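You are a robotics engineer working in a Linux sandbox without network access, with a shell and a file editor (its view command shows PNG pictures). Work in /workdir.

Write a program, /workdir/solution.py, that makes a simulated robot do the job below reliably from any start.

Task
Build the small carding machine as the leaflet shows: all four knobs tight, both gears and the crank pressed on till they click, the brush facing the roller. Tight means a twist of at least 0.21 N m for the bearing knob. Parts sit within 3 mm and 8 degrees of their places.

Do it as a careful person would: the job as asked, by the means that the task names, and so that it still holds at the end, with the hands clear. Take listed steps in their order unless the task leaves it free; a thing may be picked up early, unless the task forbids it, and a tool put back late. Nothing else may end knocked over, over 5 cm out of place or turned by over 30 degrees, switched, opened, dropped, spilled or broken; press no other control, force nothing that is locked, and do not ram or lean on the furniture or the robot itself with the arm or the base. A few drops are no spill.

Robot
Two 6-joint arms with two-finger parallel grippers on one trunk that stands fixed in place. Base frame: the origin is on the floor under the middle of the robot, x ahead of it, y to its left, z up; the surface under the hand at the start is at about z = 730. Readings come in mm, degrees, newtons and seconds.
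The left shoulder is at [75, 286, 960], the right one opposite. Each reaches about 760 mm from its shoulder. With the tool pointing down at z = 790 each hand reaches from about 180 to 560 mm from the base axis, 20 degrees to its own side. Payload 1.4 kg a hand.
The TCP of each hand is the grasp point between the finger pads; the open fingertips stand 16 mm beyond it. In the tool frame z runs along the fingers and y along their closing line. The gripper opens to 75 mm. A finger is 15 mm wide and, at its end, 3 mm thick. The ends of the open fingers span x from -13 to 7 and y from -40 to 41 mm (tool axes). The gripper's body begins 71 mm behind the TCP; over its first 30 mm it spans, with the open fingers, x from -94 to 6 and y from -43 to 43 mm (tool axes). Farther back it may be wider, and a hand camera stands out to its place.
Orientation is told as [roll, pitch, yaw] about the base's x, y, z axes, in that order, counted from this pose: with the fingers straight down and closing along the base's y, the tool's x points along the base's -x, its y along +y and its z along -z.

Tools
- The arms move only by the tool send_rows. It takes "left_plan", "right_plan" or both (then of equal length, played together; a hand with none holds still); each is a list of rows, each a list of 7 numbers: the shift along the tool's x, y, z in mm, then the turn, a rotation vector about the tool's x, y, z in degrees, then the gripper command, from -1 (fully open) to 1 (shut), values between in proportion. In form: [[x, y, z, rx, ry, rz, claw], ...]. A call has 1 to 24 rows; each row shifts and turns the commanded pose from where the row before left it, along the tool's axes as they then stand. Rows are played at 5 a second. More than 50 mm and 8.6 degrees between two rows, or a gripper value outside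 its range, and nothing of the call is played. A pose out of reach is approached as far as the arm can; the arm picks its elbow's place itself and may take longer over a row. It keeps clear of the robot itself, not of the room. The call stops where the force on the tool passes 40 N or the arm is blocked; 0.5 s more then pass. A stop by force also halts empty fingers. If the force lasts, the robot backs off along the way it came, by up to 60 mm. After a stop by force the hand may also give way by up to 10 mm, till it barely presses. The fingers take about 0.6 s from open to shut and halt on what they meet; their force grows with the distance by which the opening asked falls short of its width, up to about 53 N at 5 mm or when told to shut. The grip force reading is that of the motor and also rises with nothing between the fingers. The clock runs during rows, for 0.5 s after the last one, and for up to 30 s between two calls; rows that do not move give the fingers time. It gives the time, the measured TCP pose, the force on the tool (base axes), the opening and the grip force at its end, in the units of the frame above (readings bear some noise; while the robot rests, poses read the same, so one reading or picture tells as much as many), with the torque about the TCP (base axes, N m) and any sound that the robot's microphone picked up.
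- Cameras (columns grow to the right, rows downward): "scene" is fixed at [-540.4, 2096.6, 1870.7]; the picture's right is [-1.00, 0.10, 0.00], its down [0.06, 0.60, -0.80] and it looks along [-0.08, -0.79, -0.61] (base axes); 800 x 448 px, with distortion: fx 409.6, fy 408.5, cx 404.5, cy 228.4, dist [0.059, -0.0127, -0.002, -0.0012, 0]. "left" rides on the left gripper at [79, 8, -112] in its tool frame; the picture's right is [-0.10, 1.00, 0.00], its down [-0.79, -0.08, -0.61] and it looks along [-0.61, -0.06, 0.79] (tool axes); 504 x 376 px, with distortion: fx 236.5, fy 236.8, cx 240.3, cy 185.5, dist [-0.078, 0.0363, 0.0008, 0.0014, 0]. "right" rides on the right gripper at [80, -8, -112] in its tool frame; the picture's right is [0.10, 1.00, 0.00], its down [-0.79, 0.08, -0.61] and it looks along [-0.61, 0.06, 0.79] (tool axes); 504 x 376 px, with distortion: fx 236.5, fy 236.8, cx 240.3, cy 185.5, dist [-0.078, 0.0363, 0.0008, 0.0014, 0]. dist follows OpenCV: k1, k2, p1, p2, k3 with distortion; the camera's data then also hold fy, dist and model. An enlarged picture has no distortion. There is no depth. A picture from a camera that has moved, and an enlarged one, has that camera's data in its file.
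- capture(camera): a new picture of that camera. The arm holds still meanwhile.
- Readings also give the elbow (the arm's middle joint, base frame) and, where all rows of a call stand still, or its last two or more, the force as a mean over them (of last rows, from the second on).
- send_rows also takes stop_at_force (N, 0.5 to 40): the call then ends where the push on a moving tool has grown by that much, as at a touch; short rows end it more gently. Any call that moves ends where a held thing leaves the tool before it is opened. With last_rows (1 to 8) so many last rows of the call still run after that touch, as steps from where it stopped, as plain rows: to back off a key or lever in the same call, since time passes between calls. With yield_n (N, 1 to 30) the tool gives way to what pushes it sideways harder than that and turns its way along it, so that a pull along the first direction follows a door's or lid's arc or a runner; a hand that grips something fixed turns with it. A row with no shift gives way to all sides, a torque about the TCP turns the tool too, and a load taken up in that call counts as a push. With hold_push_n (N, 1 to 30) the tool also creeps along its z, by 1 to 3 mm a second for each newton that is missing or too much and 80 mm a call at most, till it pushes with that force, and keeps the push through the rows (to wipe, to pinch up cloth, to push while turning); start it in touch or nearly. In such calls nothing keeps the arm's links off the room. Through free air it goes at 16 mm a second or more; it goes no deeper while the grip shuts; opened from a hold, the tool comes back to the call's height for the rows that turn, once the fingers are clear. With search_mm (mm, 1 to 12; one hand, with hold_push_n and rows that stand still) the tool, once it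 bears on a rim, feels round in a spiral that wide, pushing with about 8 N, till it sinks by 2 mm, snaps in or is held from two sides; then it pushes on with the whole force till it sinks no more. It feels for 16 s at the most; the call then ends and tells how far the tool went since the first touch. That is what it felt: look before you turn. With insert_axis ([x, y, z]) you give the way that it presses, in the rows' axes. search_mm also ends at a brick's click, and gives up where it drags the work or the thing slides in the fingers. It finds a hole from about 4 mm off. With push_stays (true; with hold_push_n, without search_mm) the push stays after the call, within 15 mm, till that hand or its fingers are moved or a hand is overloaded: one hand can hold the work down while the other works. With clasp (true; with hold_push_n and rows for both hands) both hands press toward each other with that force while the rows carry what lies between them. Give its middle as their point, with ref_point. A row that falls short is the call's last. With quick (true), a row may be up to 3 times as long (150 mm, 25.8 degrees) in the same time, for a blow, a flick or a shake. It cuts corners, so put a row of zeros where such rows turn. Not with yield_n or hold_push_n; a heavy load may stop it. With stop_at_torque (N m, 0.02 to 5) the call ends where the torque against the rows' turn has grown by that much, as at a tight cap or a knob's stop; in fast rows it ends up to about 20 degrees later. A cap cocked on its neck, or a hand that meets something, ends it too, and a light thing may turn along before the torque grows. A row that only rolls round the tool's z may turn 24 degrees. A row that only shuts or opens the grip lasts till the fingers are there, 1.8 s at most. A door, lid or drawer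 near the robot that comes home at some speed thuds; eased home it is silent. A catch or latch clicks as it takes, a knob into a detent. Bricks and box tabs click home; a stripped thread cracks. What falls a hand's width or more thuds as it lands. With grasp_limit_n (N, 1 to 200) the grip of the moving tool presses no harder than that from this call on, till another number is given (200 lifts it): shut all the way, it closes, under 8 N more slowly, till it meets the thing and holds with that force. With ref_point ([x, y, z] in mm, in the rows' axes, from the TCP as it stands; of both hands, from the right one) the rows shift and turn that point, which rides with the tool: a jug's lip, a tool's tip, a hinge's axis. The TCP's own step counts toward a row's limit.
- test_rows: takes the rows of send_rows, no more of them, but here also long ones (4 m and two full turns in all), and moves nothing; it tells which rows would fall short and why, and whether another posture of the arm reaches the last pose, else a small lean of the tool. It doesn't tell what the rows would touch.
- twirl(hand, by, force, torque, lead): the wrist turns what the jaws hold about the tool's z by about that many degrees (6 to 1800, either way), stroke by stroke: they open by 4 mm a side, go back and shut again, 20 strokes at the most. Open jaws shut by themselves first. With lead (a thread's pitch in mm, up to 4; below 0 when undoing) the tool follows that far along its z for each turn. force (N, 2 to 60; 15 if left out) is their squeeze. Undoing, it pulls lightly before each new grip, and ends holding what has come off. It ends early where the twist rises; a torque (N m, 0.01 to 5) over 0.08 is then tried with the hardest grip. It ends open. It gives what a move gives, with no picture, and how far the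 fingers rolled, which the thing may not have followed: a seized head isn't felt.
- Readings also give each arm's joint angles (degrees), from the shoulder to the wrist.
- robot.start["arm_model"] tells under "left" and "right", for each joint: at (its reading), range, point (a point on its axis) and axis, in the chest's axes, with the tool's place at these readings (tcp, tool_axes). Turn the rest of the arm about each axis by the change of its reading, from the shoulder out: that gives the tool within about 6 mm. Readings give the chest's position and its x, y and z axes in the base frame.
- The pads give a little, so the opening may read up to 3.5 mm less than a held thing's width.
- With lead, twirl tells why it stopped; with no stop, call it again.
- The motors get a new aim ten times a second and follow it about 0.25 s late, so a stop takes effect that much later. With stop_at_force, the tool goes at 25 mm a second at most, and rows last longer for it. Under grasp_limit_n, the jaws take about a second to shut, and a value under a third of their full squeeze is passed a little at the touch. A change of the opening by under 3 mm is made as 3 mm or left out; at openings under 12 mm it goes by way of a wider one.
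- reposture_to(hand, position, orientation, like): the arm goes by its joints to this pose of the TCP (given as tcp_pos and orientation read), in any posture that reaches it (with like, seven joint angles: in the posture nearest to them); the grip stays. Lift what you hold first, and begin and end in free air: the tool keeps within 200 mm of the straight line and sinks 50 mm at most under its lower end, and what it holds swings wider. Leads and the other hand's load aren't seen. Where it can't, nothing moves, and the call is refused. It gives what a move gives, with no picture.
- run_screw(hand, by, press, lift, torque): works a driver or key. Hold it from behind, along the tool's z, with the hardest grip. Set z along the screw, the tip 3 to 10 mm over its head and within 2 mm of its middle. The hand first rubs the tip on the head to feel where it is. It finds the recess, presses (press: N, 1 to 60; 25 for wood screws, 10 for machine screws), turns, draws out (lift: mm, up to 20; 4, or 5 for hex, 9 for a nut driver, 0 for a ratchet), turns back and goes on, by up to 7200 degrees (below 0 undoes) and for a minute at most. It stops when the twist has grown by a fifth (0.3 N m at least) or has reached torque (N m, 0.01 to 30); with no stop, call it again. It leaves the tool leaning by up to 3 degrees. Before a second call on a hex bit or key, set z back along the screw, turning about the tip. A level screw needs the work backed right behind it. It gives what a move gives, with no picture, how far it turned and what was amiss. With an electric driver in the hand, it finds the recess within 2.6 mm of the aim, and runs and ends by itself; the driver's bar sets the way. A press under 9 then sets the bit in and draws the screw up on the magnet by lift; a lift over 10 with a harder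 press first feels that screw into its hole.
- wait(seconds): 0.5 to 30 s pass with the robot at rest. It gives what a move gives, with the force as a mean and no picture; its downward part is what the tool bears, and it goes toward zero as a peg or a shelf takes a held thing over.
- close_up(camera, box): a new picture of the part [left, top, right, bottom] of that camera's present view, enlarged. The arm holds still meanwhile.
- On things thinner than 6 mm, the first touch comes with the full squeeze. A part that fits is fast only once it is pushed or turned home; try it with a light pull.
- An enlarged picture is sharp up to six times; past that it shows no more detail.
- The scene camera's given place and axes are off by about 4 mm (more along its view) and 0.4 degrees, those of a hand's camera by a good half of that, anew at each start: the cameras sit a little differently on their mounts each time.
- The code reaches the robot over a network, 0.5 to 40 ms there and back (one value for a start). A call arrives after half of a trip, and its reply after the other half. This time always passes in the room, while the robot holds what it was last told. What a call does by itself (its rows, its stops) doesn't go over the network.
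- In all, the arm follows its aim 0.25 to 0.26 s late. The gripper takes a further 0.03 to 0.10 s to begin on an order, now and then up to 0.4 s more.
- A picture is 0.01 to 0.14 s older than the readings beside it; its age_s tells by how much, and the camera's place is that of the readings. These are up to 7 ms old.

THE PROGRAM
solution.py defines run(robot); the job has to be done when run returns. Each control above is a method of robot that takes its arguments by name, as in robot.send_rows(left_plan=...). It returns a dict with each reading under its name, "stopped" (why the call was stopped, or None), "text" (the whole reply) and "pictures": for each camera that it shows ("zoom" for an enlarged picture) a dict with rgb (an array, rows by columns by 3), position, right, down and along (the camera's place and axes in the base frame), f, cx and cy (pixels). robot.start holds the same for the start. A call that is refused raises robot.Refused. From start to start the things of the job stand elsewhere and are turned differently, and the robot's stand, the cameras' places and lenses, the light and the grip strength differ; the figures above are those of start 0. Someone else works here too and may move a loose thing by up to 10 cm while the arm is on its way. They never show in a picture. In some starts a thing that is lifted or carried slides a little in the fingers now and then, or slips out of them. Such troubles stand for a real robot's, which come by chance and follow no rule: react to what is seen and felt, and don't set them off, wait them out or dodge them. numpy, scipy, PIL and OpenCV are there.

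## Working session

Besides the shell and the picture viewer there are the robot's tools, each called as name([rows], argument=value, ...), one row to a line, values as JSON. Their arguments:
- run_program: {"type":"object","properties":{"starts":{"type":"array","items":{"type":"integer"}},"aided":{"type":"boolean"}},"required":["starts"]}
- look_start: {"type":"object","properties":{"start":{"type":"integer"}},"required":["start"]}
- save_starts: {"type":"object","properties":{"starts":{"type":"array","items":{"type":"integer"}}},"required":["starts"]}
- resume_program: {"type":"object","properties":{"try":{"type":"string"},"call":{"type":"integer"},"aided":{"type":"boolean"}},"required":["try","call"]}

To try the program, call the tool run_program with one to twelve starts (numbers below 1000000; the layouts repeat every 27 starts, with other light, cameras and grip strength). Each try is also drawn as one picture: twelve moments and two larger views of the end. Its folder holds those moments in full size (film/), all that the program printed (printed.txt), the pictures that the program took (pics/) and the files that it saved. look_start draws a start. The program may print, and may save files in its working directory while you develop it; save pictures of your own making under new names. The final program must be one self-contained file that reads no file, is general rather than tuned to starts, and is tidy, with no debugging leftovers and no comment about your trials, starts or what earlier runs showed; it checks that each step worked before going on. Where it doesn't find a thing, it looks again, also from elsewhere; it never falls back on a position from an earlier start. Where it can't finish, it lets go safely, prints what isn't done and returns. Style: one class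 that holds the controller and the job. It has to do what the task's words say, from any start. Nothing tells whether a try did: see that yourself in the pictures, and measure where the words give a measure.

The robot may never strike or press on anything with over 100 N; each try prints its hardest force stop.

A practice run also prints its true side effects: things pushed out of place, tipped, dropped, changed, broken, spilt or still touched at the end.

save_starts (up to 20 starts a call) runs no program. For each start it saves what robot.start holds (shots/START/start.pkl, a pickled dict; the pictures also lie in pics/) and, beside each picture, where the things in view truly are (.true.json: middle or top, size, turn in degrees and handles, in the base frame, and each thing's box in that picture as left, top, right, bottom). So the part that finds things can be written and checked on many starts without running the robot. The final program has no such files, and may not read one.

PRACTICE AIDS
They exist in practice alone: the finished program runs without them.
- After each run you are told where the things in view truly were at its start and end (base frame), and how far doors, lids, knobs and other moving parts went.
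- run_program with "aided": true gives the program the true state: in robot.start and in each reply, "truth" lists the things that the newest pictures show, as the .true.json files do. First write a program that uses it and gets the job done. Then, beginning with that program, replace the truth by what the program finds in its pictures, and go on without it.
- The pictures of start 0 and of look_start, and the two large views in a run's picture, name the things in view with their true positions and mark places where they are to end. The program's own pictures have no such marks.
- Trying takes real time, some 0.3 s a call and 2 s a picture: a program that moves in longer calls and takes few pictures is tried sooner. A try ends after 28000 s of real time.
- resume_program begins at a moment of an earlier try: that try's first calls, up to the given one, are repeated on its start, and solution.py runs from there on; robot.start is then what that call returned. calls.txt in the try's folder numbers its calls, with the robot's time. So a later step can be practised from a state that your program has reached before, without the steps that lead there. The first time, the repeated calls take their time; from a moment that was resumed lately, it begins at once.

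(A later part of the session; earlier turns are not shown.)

```bash
cd /workdir; ls; ls dev dev/src runs; wc -l dev/src/*.py; cat dev/src/a_geometry.py dev/src/b_shapes.py
```

```text
dev
kin0.py
pics
runs
shots
solution.py
start0
stitch.py
tab.py
dev:
__pycache__
ba.py
base.py
build.py
cams22.pkl
col.py
dbg.py
ed.py
feas.py
feas2.py
job.py
kin.py
kinfit.py
kinfit2.py
m1.pkl
m1.py
m2.pkl
m2.py
m3.py
measure.py
sheet.py
src
t1.py
tri.py
truth.py

dev/src:
a_geometry.py
b_shapes.py
c_kit.py
d_state.py
e_vision.py
g_motion.py

runs:
002_start1
004_start0
005_start0
006_start0
007_start4
008_start4
009_start11
009_start20
010_start11
011_start4
012_start4
013_start20
014_start22
015_start22
016_start22
  184 dev/src/a_geometry.py
  137 dev/src/b_shapes.py
  124 dev/src/c_kit.py
  150 dev/src/d_state.py
  239 dev/src/e_vision.py
  163 dev/src/g_motion.py
  997 total
"""Builds the small carding machine with two arms and their hand cameras.

Every thing on the bench is described by boxes and rods. A Kalman filter fits their edges to the
pictures, and so keeps both the places of the things and the errors of the arms' readings up to date.
Grips and paths are chosen against the same shapes. Lengths are in mm, angles in degrees.
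"""
import copy
import itertools
from types import SimpleNamespace

import cv2
import numpy as np
from scipy.ndimage import gaussian_filter1d, maximum_filter1d
from scipy.spatial.transform import Rotation

X, Y, Z = np.eye(3)
DOWN = np.diag([-1.0, 1.0, -1.0])


# ---------------------------------------------------------------- poses

def spin(axis, degrees):
    """Rotation matrices about coordinate axis 0, 1 or 2."""
    angle = np.radians(degrees)
    i, j = (axis + 1) % 3, (axis + 2) % 3
    R = np.zeros(np.shape(angle) + (3, 3))
    R[..., axis, axis] = 1
    R[..., i, i] = R[..., j, j] = np.cos(angle)
    R[..., j, i] = np.sin(angle)
    R[..., i, j] = -np.sin(angle)
    return R


def pose(p=(0, 0, 0), R=np.eye(3)):
    T = np.zeros(np.broadcast_shapes(np.shape(p)[:-1], np.shape(R)[:-2]) + (4, 4))
    T[..., :3, :3], T[..., :3, 3], T[..., 3, 3] = R, p, 1
    return T


def inverse(T):
    R = np.swapaxes(T[..., :3, :3], -1, -2)
    return pose(-(R @ T[..., :3, 3:])[..., 0], R)


def carry(T, points):
    """Points (n, 3) moved by one pose or by a stack of poses."""
    return np.asarray(points, float) @ np.swapaxes(T[..., :3, :3], -1, -2) + T[..., None, :3, 3]


def turning(vector):
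    return Rotation.from_rotvec(vector, degrees=True).as_matrix()


def nudged(T, change):
    """The pose shifted by change[:3] and turned about its own origin by change[3:]."""
    change = np.asarray(change, float)
    return pose(T[..., :3, 3] + change[..., :3], turning(change[..., 3:]) @ T[..., :3, :3])


def shifted(T, shift):
    return pose(T[..., :3, 3] + shift, T[..., :3, :3])


def difference(A, B):
    """The change that nudges pose A into pose B."""
    turn = Rotation.from_matrix(B[..., :3, :3] @ np.swapaxes(A[..., :3, :3], -1, -2))
    return np.concatenate([B[..., :3, 3] - A[..., :3, 3], turn.as_rotvec(degrees=True)], -1)


def length(v):
    return np.sqrt((np.asarray(v) ** 2).sum(-1))


def unit(v):
    return v / np.maximum(length(v), 1e-9)[..., None]


def grid(*values):
    return [g.ravel() for g in np.meshgrid(*values, indexing='ij')]


def twists(origin, axes=np.eye(3)):
    """Columns: motion at the base origin for unit shifts along, then unit turns about, the axes."""
    turns = np.radians(axes.T)
    return np.block([[axes, np.cross(origin, turns).T], [np.zeros((3, 3)), turns.T]])


# ---------------------------------------------------------------- arms

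SIDE = {'left': 1, 'right': -1}
OTHER = {'left': 'right', 'right': 'left'}
JOINT_LOW = np.array([-148, -88, 2, -88, 2, -118.0])
JOINT_HIGH = np.array([173, 118, 175, 88, 178, 118.0])
SHOULDER = np.array([60, 300, 960.0])
SHOULDER_OUT, UPPER_ARM, FOREARM, WRIST = 20, 264, np.array([245, 0, 60.0]), 74
WRIST_TO_TCP = np.array([44, 0, 166.3])
FULL_OPENING = 75


def forward(hand, q):
    """Tool poses for joint angles (..., 6), with a point on each joint's axis and those axes."""
    side, q = SIDE[hand], np.moveaxis(np.asarray(q, float), -1, 0)
    swing = spin(2, -side * q[0])
    upper = swing @ spin(1, q[1])
    fore = upper @ spin(1, q[2] - 90)
    pitch = fore @ spin(1, q[3])
    yaw = pitch @ spin(2, side * (q[4] - 90))
    R = yaw @ spin(0, -side * q[5]) @ spin(1, 90)
    base = SHOULDER * [1, side, 1] + 0 * swing[..., 0]
    shoulder = base + SHOULDER_OUT * swing[..., 0]
    elbow = shoulder + UPPER_ARM * upper[..., 2]
    wrist = elbow + fore @ FOREARM
    centre = wrist + WRIST * pitch[..., 0]
    points = np.stack([base, shoulder, elbow, wrist, centre, centre], -2)
    across = swing[..., 1]
    axes = np.stack([-side * swing[..., 2], across, across, across, side * pitch[..., 2], -side * yaw[..., 0]], -2)
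    return pose(centre + R @ WRIST_TO_TCP, R), points, axes


def backward(hand, T):
    """Joint angles for tool poses, and how much room (about mm) is left to the limits of the arm."""
    side, R = SIDE[hand], T[..., :3, :3]
    centre = T[..., :3, 3] - R @ WRIST_TO_TCP - SHOULDER * [1, side, 1]
    swing = np.degrees(np.arctan2(centre[..., 1], centre[..., 0]))
    M = spin(2, -swing) @ R @ spin(1, -90)
    pitch = np.arctan2(-M[..., 2, 0], M[..., 0, 0])
    yaw = np.degrees(np.arcsin(np.clip(M[..., 1, 0], -1, 1)))
    roll = np.degrees(np.arctan2(-M[..., 1, 2], M[..., 1, 1]))
    out = length(centre[..., :2]) - SHOULDER_OUT - WRIST * np.cos(pitch)
    up = centre[..., 2] + WRIST * np.sin(pitch)
    span, a, b = np.hypot(out, up), UPPER_ARM, length(FOREARM)
    lean = np.degrees(np.arctan2(out, up) - np.arccos(np.clip((a * a + span ** 2 - b * b) / (2 * a * span), -1, 1)))
    bend = np.degrees(np.arccos(np.clip((span ** 2 - a * a - b * b) / (2 * a * b), -1, 1))
                      + np.arctan2(FOREARM[2], FOREARM[0]))
    q = np.stack([-side * swing, lean, bend, np.degrees(pitch) - lean - bend + 90, 90 + side * yaw, -side * roll], -1)
    free = np.minimum(q - JOINT_LOW, JOINT_HIGH - q) - [6, 6, 0, 6, 20, 6]
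    return q, np.minimum(a + b - span, 4 * free.min(-1))


def weight_torques(hand, q):
    """Rough torque (N m) of the arm's own weight about each joint."""
    tool, points, axes = forward(hand, q)
    links = (points[..., 1:5, :] + points[..., 2:6, :]) / 2
    centres = np.concatenate([links, carry(tool, [[-35, 0, -90]])], -2)
    newtons = np.array([14, 10, 4.5, 4, 7.0])
    beyond = np.arange(5) >= np.arange(6)[:, None] - 1
    arms = ((centres[..., None, :, :] - points[..., None, :]) * (newtons * beyond)[..., None]).sum(-2)
    return (np.cross(arms, -Z) * axes).sum(-1) / 1000


def hand_outline(opening):
    """Convex pieces of a hand in its tool frame, as corner points."""
    finger = np.array([[7.5, 0, 17], [7.5, 4, 17], [-7.5, 0, 17], [-7.5, 4, 17], [8, 0, -66], [8, 27, -66],
                       [8, 25, -48], [-58, 0, -41], [-58, 20, -41], [-58, 0, -66]]) + [0, opening / 2 - 0.5, 0]
    knuckle = np.array(list(itertools.product((-95, -50), (opening / 2 - 12, opening / 2 + 20), (-52, -66))))
    body = np.array(list(itertools.product((-95, 8), (-48, 48), (-62, -100))))
    return [finger, finger * [1, -1, 1], knuckle, knuckle * [1, -1, 1], body]


def hand_spheres():
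    """Spheres (x, y, z, radius, finger side) that fill a shut hand in its tool frame."""
    rows = [(14, 1.8, (-5, 0, 5)), (7, 2.4, (-10, -3, 4.5)), (-1, 3.2, (-17, -7, 4)), (-10, 4.2, (-24, -15, -6, 3)),
            (-22, 6.5, (-33, -21, -10, 1)), (-36, 9.5, (-43, -28, -14, -2)), (-52, 12.5, (-50, -35, -20, -5))]
    spheres = [(x, side * r, z, r, side) for z, r, xs in rows for x in xs for side in (1, -1)]
    spheres += [(x, side * 6, -63, 13, side) for x in (-82, -66) for side in (1, -1)]
    spheres += [(x, y, -78, 16, 0) for x in (-79, -55, -31, -8) for y in (-29, 0, 29)]
    spheres += [(-44, 0, z, 32, 0) for z in (-110, -140, -170, -195)] + [(-81, 0, -102, 19, 0)]
    spheres += [(x, 0, -125, 12, 0) for x in (0, 20, 40, 60)] + [(89, y, -122, 17, 0) for y in (-8, 8)]
    return np.array(spheres, float)


HAND_SPHERES = hand_spheres()


def arm_spheres(hand, q):
    """Centres and radii of spheres round the links, from the wrist back to the shoulder."""
    _, points, axes = forward(hand, q)
    shoulder, elbow, wrist, centre = (points[..., k, :] for k in (1, 2, 3, 4))
    centres = [centre + 72 * SIDE[hand] * axes[..., 4, :]] + [wrist + s * (centre - wrist) for s in (0, 0.6)]
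    centres += [wrist + s * (elbow - wrist) for s in (0.25, 0.5, 0.75, 1)]
    centres += [elbow + s * (shoulder - elbow) for s in (0.25, 0.5, 0.75)]
    return np.stack(centres, -2), np.array([44, 44, 44, 42, 45, 50, 55, 50, 50, 50.0])


# ---------------------------------------------------------------- shapes

# Typical colour of each stuff beside a board of BOARD_COLOUR, and its spread in brightness and in hue.
STUFFS = {
    'board': ((78, 87, 74), 0.40, 0.05), 'bench': ((190, 125, 70), 0.35, 0.08), 'oak': ((195, 140, 75), 0.35, 0.09),
    'pale': ((215, 175, 115), 0.33, 0.09), 'cream': ((225, 205, 160), 0.25, 0.07), 'brown': ((100, 64, 46), 0.33, 0.08),
    'red': ((165, 62, 42), 0.35, 0.12), 'yellow': ((185, 138, 30), 0.30, 0.15), 'brass': ((190, 150, 60), 0.45, 0.30),
    'black': ((48, 45, 42), 0.45, 0.10), 'steel': ((145, 130, 112), 0.45, 0.16), 'card': ((120, 125, 118), 0.35, 0.10),
    'label': ((58, 72, 38), 0.40, 0.15), 'hole': ((70, 55, 40), 0.70, 0.35), 'any': ((110, 95, 75), 1.20, 0.60),
}
STUFF = {name: k for k, name in enumerate(STUFFS)}
BOARD_COLOUR = np.array([90, 100, 85.0])


def tones(rgb):
    """Brightness and two hues of colours, on a logarithmic scale."""
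    r, g, b = np.moveaxis(np.log(np.asarray(rgb, np.float32) + 10), -1, 0)
    return np.stack([(r + g + b) / 3, r - g, g - b], -1)


STUFF_TONE = tones([colour for colour, _, _ in STUFFS.values()])
STUFF_SPREAD = np.array([[bright, hue, 1.3 * hue] for _, bright, hue in STUFFS.values()], np.float32)


def mismatch(tone, stuff):
    return (((tone - STUFF_TONE[stuff]) / STUFF_SPREAD[stuff]) ** 2).sum(-1)


def box(stuff, x, y, z, fillet=0.8, sharp=1.0):
    """A box between the limits x, y, z; sharp tells how far its edges can be trusted (0: not drawn)."""
    low, high = np.array([x, y, z], float).T
    return SimpleNamespace(stuff=STUFF[stuff], axis=-1, low=low, high=high, fillet=fillet, sharp=sharp)


def rod(stuff, axis, centre, radius, ends, fillet=0.4, sharp=1.0):
    """A cylinder along a coordinate axis; centre holds the other two coordinates."""
    limits = [(c - radius, c + radius) for c in centre]
    limits.insert(axis, ends)
    shape = box(stuff, *limits, fillet, sharp)
    shape.axis = axis
    return shape


def mark(at):
    """Limits of a shape without thickness, such as a label or the mouth of a hole."""
    return at - 0.05, at + 0.05


def edge_samples(shape):
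    """Yields each edge as points, tangents, the normals of its two faces, and the radius it is rounded to."""
    middle, half = (shape.low + shape.high) / 2, (shape.high - shape.low) / 2
    flat = half.min() < 0.2
    fillet = 0 if flat else shape.fillet
    axes = np.eye(3)

    def along(a):
        count = int(np.clip(2 * half[a] / 0.8, 2, 200))
        return middle + np.outer(np.linspace(-1, 1, count) * max(half[a] - fillet - 0.6, 0.1), axes[a])

    if shape.axis < 0:
        for a, s, t in itertools.product(range(3), (-1, 1), (-1, 1)):
            i, j = (a + 1) % 3, (a + 2) % 3
            if half[a] < 1 or (half[i] < 0.2 and s < 0) or (half[j] < 0.2 and t < 0):
                continue
            m, n = s * axes[i], t * axes[j]
            points = along(a) + m * (half[i] - fillet) + n * (half[j] - fillet)
            if flat:
                m = n = m if half[j] < 0.2 else n
            yield points, axes[a], m, n, fillet
        return
    a, i, j = shape.axis, (shape.axis + 1) % 3, (shape.axis + 2) % 3
    angle = np.linspace(0, 2 * np.pi, int(np.clip(8 * half[i], 24, 200)), endpoint=False)
    outward = np.outer(np.cos(angle), axes[i]) + np.outer(np.sin(angle), axes[j])
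    for end in (1,) if flat else (1, -1):
        points = middle + outward * (half[i] - fillet) + end * axes[a] * (half[a] - fillet)
        yield points, np.cross(axes[a], outward), outward, outward if flat else end * axes[a], fillet
    if half[a] > 1:
        for way in (1, -1):
            yield along(a), way * axes[a], np.zeros(3), np.zeros(3), half[i]


def make_model(shapes, **traits):
    """Tables of a rigid thing's shapes and of the points along their edges."""
    model = SimpleNamespace(shapes=shapes, **traits)
    low, high = np.array([s.low for s in shapes]), np.array([s.high for s in shapes])
    model.middle, model.half = (low + high) / 2, (high - low) / 2
    model.stuff = np.array([s.stuff for s in shapes])
    model.round = np.array([(np.arange(3) != s.axis) & (s.axis >= 0) for s in shapes], float)
    model.radius = (model.half * model.round).max(1)
    model.solid = model.half.min(1) > 0.2
    model.centre, model.extent = (low.min(0) + high.max(0)) / 2, (high.max(0) - low.min(0)) / 2
    edges = [(k, s, *edge) for k, s in enumerate(shapes) if s.sharp for edge in edge_samples(s)]
    columns = []
    for number, (k, shape, points, tangent, m, n, radius) in enumerate(edges):
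        step = length(points[1] - points[0])
        vectors = [np.broadcast_to(v, points.shape) for v in (points, tangent, m, n)]
        numbers = (radius, step, shape.sharp, k, number, np.arange(len(points)))
        columns.append(vectors + [np.broadcast_to(v, len(points)) for v in numbers])
    names = 'point tangent first second radius step sharp shape edge place'.split()
    model.edges = {name: np.concatenate(column) for name, column in zip(names, zip(*columns))}
    model.hull = np.concatenate([
        (points + radius * (m + n))[np.unique(np.linspace(0, len(points) - 1, len(points) // 10 + 2).astype(int))]
        for s, solid in zip(shapes, model.solid) if solid for points, _, m, n, radius in edge_samples(s) if m.any()])
    model.hull = model.hull[np.unique(np.rint(model.hull / 2), axis=0, return_index=True)[1]]
    return model


def cast(model, origin, rays):
    """For rays from one origin: how many ray lengths ahead each shape is entered (inf: missed)."""
    offset = origin - model.middle
    with np.errstate(all='ignore'):
        slope = 1 / np.where(np.abs(rays) < 1e-9, 1e-9, rays)[:, None]
        centre, spread = -offset * slope, model.half * np.abs(slope)
        enter, leave = (centre - spread).max(2), (centre + spread).min(2)
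        a, b = rays ** 2 @ model.round.T, rays @ (offset * model.round).T
        root = np.sqrt(b * b - a * ((offset ** 2 * model.round).sum(1) - model.radius ** 2))
        enter = np.where(model.radius > 0, np.maximum(enter, (-b - root) / a), enter)
        leave = np.where(model.radius > 0, np.minimum(leave, (-b + root) / a), leave)
        return np.where((enter < leave) & (enter > 0), enter, np.inf)


def distance(model, points, beyond=90.0):
    """Signed distance of points (n, 3) to the solid shapes of a model, as far as it is less than beyond."""
    nearest = np.full(len(points), beyond)
    x, y, z = np.ascontiguousarray(points.T)
    for k in np.flatnonzero(model.solid):
        middle, half = model.middle[k], model.half[k]
        near = np.flatnonzero((np.abs(z - middle[2]) < half[2] + beyond) & (np.abs(y - middle[1]) < half[1] + beyond)
                              & (np.abs(x - middle[0]) < half[0] + beyond))
        offset = points[near] - middle
        gap = np.abs(offset) - half
        if model.radius[k]:
            gap = np.stack([length(offset * model.round[k]) - model.radius[k], gap[:, model.round[k].argmin()]], 1)
        nearest[near] = np.minimum(nearest[near], length(np.maximum(gap, 0)) + np.minimum(gap.max(1), 0))
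    return nearest
```

```bash
cd /workdir; cat dev/src/c_kit.py dev/src/d_state.py
```

```text
# ---------------------------------------------------------------- the kit

def bench_shapes():
    """The board with its holders and what stands round it, from the middle of the board's top."""
    shapes = [
        box('board', (-165, 165), (-440, 440), (-9, 0)),
        box('bench', (-200, 600), (-570, 1000), (-45, -9), sharp=0),
        box('any', (198, 420), (-225, 238), (-9, 71), sharp=0),
        box('any', (206, 420), (-212, 212), (71, 130), sharp=0),
        box('any', (245, 420), (-212, 212), (130, 200), sharp=0),
        box('any', (290, 420), (-212, 212), (200, 340), sharp=0),
        box('any', (-900, 600), (-700, -620), (-700, 900), sharp=0),
        box('pale', (-66, -44), (-6, 16), (0, 52)),
        box('pale', (-70, -40), (-140, -110), (0, 26.5)),
        box('hole', (-61, -49), (-131, -119), mark(26.5)),
        box('pale', (-53.5, -28.5), (-297, -263), (0, 22)),
    ]
    shapes += [box('pale', x, (208, 300), (0, 27)) for x in ((-76.5, -71.5), (-58.5, -53.5))]
    shapes += [box('pale', x, (-220.5, -180), (0, 9.5)) for x in ((-66.5, -61.5), (-48.5, -43.5))]
    for x, (y, z) in itertools.product(((44, 52), (128, 136)), ((257.5, 55), (-262.5, 25))):
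        shapes.append(box('pale', x, (y - 14, y + 14), (0, z)))
        shapes += [box('pale', x, ends, (z, z + 6)) for ends in ((y - 14, y - 5.5), (y + 5.5, y + 14))]
    shapes += [rod('pale', 2, (-130, y), 7, (0, 8), sharp=0) for y in (-90, -140, -190, -240)]
    return shapes


def frame_shapes():
    """The machine's base, from the point on the board under the middle of its four studs."""
    shapes = [
        box('black', (-50, 50), (-148, 183), (0, 8), sharp=0),
        box('oak', (-52, 52), (-150, 185), (8, 22), fillet=2),
        box('oak', (-20, 20), (85, 160), (22, 48)),
        box('pale', (-14, 14), (-144, -116), (22, 62)),
        box('hole', (-6, 6), (-136, -124), mark(62)),
        box('pale', (34, 50), (164, 180), (22, 74)),
        rod('hole', 2, (42, 172), 2.4, mark(74)),
        box('label', mark(-49), (-131, -59), (38, 51)),
    ]
    shapes += [box('oak', (x - 9, x + 9), (-148, 124), (22, 66)) for x in (-40, 40)]
    shapes += [rod('steel', 2, at, 3, (66, 113), fillet=1.5) for at in itertools.product((-40, 40), (-108, 108))]
    shapes += [rod('brass', 2, (0, y), 3.5, (48, 57), fillet=2) for y in (95, 150)]
    return shapes


def bar_shapes(stuff, height, notched):
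    """A bearing block or cap from its middle, lying along y; notched is +1 for notches on top."""
    top = height / 2
    shapes = [box(stuff, (-9, 9), (-121, 121), (-top, top))]
    shapes += [rod('hole', 2, (0, y), 3.5, mark(z)) for y in (-108, 108) for z in (-top, top)]
    shapes += [box(stuff, (-9, 9), (y - 5.4, y + 5.4), mark(notched * top), sharp=0.5) for y in (-40.5, 40.5)]
    return shapes


def chute_shapes():
    shapes = [box('cream', (-26, 26), (-56, 56), (0, 6))]
    shapes += [box('cream', x, (-56, 56), (6, 20)) for x in ((-26, -22), (22, 26))]
    return shapes + [rod('hole', 2, (0, y), 3.9, mark(z)) for y in (-27.5, 27.5) for z in (0, 6)]


def roller_shapes(radius, tip):
    """A roller from the middle of its drum, with the long end of its axle toward -x."""
    return [rod('card', 0, (0, 0), radius + 4, (-24, 24), sharp=0), rod('pale', 0, (0, 0), radius, (-27, 27), fillet=1.5),
            rod('brass', 0, (0, 0), 12.8, mark(-27)), rod('steel', 0, (0, 0), 5, (-54, 52)),
            rod('steel', 0, (0, 0), 3.5, (-tip, -54), fillet=1)]


def gear_shapes(radius):
    shapes = [rod('yellow', 0, (0, 0), radius, (-5, 5), sharp=0.3)]
    for x in (-5, 5):
        shapes += [rod('brass', 0, (0, 0), 7.8, mark(x), sharp=0.5), rod('hole', 0, (0, 0), 4.6, mark(1.02 * x))]
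    return shapes


def crank_shapes():
    """The crank from the middle of its hub, with the arm up and the handle toward -x."""
    return [rod('black', 0, (0, 0), 11.5, (-6, 6)), box('black', (-4.5, 3), (-6.7, 6.7), (0, 62), fillet=1.5),
            rod('pale', 0, (0, 55.5), 8.2, (-42.5, -5), fillet=5, sharp=0.6)]


def knob_shapes():
    return [rod('brass', 2, (0, 0), 7.3, (0, 21)), rod('black', 2, (0, 0), 14, (21, 33), fillet=1, sharp=0.5),
            rod('brass', 2, (0, 0), 6.6, mark(33)), rod('hole', 2, (0, 0), 3.9, mark(33.1))]


def washer_shapes():
    return [rod('brass', 2, (0, 0), 10.9, (0, 4))] + [rod('hole', 2, (0, 0), 4.1, mark(z)) for z in (0, 4)]


def pick_shapes():
    """The batt pick from the lower end of its handle."""
    return [rod('brown', 2, (0, 0), 7.1, (0, 54), fillet=4, sharp=0.6), rod('steel', 2, (0, 0), 1.5, (-50, 0))]


def brush_shapes():
    """The brush from the root of its peg, with the bristles toward +y."""
    return [box('red', (-5.3, 5.3), (-5.3, 5.3), (-26, 0)), box('red', (-24, 24), (-8, 7.7), (0, 50), fillet=1.5),
            box('black', (-20.5, 20.5), (7.7, 31.5), (9, 30.5), sharp=0.3)]


MODELS = {
    'bench': make_model(bench_shapes()),
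    'frame': make_model(frame_shapes()),
    'block': make_model(bar_shapes('pale', 16, 1)),
    'cap': make_model(bar_shapes('brown', 14, -1)),
    'chute': make_model(chute_shapes()),
    'small roller': make_model(roller_shapes(18, 65)),
    'large roller': make_model(roller_shapes(48, 78)),
    'washer': make_model(washer_shapes()),
    'knob': make_model(knob_shapes()),
    'large gear': make_model(gear_shapes(60.5)),
    'small gear': make_model(gear_shapes(22)),
    'crank': make_model(crank_shapes()),
    'pick': make_model(pick_shapes()),
    'brush': make_model(brush_shapes()),
}

TRUNK = make_model([rod('any', 2, (0, 0), 75, (0, 1800)), box('any', (-60, 105), (-350, 350), (860, 960))])

# Where the board's holders keep their parts.
HOLDERS = [('small roller', (90, -262.5, 29)), ('large roller', (90, 257.5, 59)), ('large gear', (-65, 253.3, 59.5)),
           ('small gear', (-55, -200.5, 20.5)), ('crank', (-41, -280, 11.5)), ('pick', (-55, 5, 52))]
HOLDERS += [('washer', (-130, y, 8)) for y in (-90, -140, -190, -240)]


# ---------------------------------------------------------------- the controller and the job

# An arm's part of the filter state: joint offsets, joint play, joint flex per N m, arm mount, camera mount.
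OFFSET, PLAY, FLEX, BASE, MOUNT = (slice(k, k + 6) for k in range(0, 30, 6))
PLAY_DOUBT = np.array([0.12, 0.08, 0.08, 0.13, 0.13, 0.15])
USUAL_FLEX = np.array([0, 0.05, 0.05, 0.5, 0.7, 0.7])
ARM_DOUBT = np.r_[[2.0] * 6, PLAY_DOUBT, 0.4 * USUAL_FLEX + 0.001, [3.0] * 3, [1.2] * 3, [1.6] * 3, [0.3] * 3]


class Trouble(Exception):
    """A step did not go as planned."""


class CardingMachineBuilder:
    def __init__(self, robot):
        self.robot = robot
        self.reading = robot.start
        self.random = np.random.default_rng(0)
        self.things = []
        self.cov = np.zeros((0, 0))
        self.arms = {}
        for hand in SIDE:
            lens = robot.start['pictures'][hand]
            read = self.read_pose(hand)
            self.arms[hand] = SimpleNamespace(
                slot=self.new_slot(ARM_DOUBT), errors=np.zeros(len(ARM_DOUBT)), lens=lens, gain=np.ones(3),
                mount=inverse(read) @ self.picture_pose(lens), aim=read, claw=-1.0, load=None,
                joints=self.read_joints(hand))

    # ------------------------------------------------------------ what is believed

    def new_slot(self, doubt):
        start = len(self.cov)
        self.cov = np.pad(self.cov, (0, len(doubt)))
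        self.cov[start:, start:] = np.diag(np.square(doubt))
        return slice(start, len(self.cov))

    def add_thing(self, kind, parent, local, doubt):
        """Enter a thing that rides on parent: a thing, a hand's name, or None for the room."""
        thing = SimpleNamespace(kind=kind, model=MODELS[kind], parent=parent, local=local, slot=self.new_slot(doubt),
                                lost=False, support=0.0)
        self.things.append(thing)
        return thing

    def believe(self, thing, parent, local, doubt):
        """Replace what is known of a thing's place."""
        thing.parent, thing.local, thing.lost = parent, local, False
        self.cov[thing.slot] = self.cov[:, thing.slot] = 0
        self.loosen(thing, doubt)

    def loosen(self, thing, doubt):
        self.cov[thing.slot, thing.slot] += np.diag(np.square(doubt))

    def read_pose(self, hand):
        R = Rotation.from_euler('xyz', self.reading[hand + '_orientation'], degrees=True).as_matrix()
        return pose(self.reading[hand + '_tcp_pos'], R @ DOWN)

    def read_joints(self, hand):
        return np.delete(self.reading[hand + '_joint angles'], 2)

    def opening(self, hand):
        return self.reading[hand + '_width']

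    @staticmethod
    def picture_pose(picture):
        u, _, vt = np.linalg.svd(np.column_stack([picture['right'], picture['down'], picture['along']]))
        return pose(picture['position'], u @ vt)

    def joint_error(self, hand, q):
        errors = self.arms[hand].errors
        return errors[OFFSET] + errors[PLAY] + (USUAL_FLEX + errors[FLEX]) * weight_torques(hand, q)

    def base_error(self, hand):
        shoulder = pose(SHOULDER * [1, SIDE[hand], 1])
        return nudged(shoulder, self.arms[hand].errors[BASE]) @ inverse(shoulder)

    def tool_at(self, hand, q):
        return self.base_error(hand) @ forward(hand, q)[0]

    def joints_for(self, hand, tools):
        return backward(hand, inverse(self.base_error(hand)) @ tools)

    def joints(self, hand):
        q = self.read_joints(hand)
        return q + self.joint_error(hand, q)

    def where(self, what):
        """The true pose of a thing or of a hand's tool."""
        if what is None:
            return np.eye(4)
        if isinstance(what, str):
            read, true = forward(what, [self.read_joints(what), self.joints(what)])[0]
            return self.base_error(what) @ true @ inverse(read) @ self.read_pose(what)
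        return self.where(what.parent) @ what.local

    def sensitivity(self, what):
        """How a thing or a tool moves with each entry of the filter state, as twists."""
        M = np.zeros((6, len(self.cov)))
        if isinstance(what, str):
            _, points, axes = forward(what, self.joints(what))
            each = np.radians(np.c_[np.cross(points, axes), axes]).T
            flex = each * weight_torques(what, self.read_joints(what))
            M[:, self.arms[what].slot] = np.c_[each, each, flex, twists(points[0]), np.zeros((6, 6))]
        elif what is not None:
            parent = self.where(what.parent)
            M = self.sensitivity(what.parent)
            M[:, what.slot] = twists((parent @ what.local)[:3, 3], parent[:3, :3])
        return M

    def camera(self, hand):
        arm = self.arms[hand]
        return self.where(hand) @ nudged(arm.mount, arm.errors[MOUNT])

    def camera_sensitivity(self, hand):
        M = self.sensitivity(hand)
        M[:, self.arms[hand].slot][:, MOUNT] = twists(self.camera(hand)[:3, 3], self.where(hand)[:3, :3])
        return M

    def correct(self, change):
        for arm in self.arms.values():
            arm.errors = arm.errors + change[arm.slot]
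        for thing in self.things:
            if change[thing.slot].any():
                thing.local = nudged(thing.local, change[thing.slot])

    def snapshot(self):
        return self.cov.copy(), [a.errors for a in self.arms.values()], [t.local for t in self.things]

    def restore(self, snapshot):
        self.cov = snapshot[0].copy()
        for arm, errors in zip(self.arms.values(), snapshot[1]):
            arm.errors = errors
        for thing, local in zip(self.things, snapshot[2]):
            thing.local = local

    def take_reading(self, reply):
        """Keep a move's readings. What was learned of a joint's play fades as that joint turns."""
        self.reading = reply
        for hand, arm in self.arms.items():
            q = self.read_joints(hand)
            travel = np.abs(q - arm.joints)
            keep = np.exp(-travel / 6 - travel.max() / 30)
            arm.joints = q
            play = np.arange(len(self.cov))[arm.slot][PLAY]
            arm.errors = arm.errors.copy()
            arm.errors[PLAY] *= keep
            self.cov[play] *= keep[:, None]
            self.cov[:, play] *= keep
            self.cov[play, play] += (1 - keep ** 2) * PLAY_DOUBT ** 2
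```

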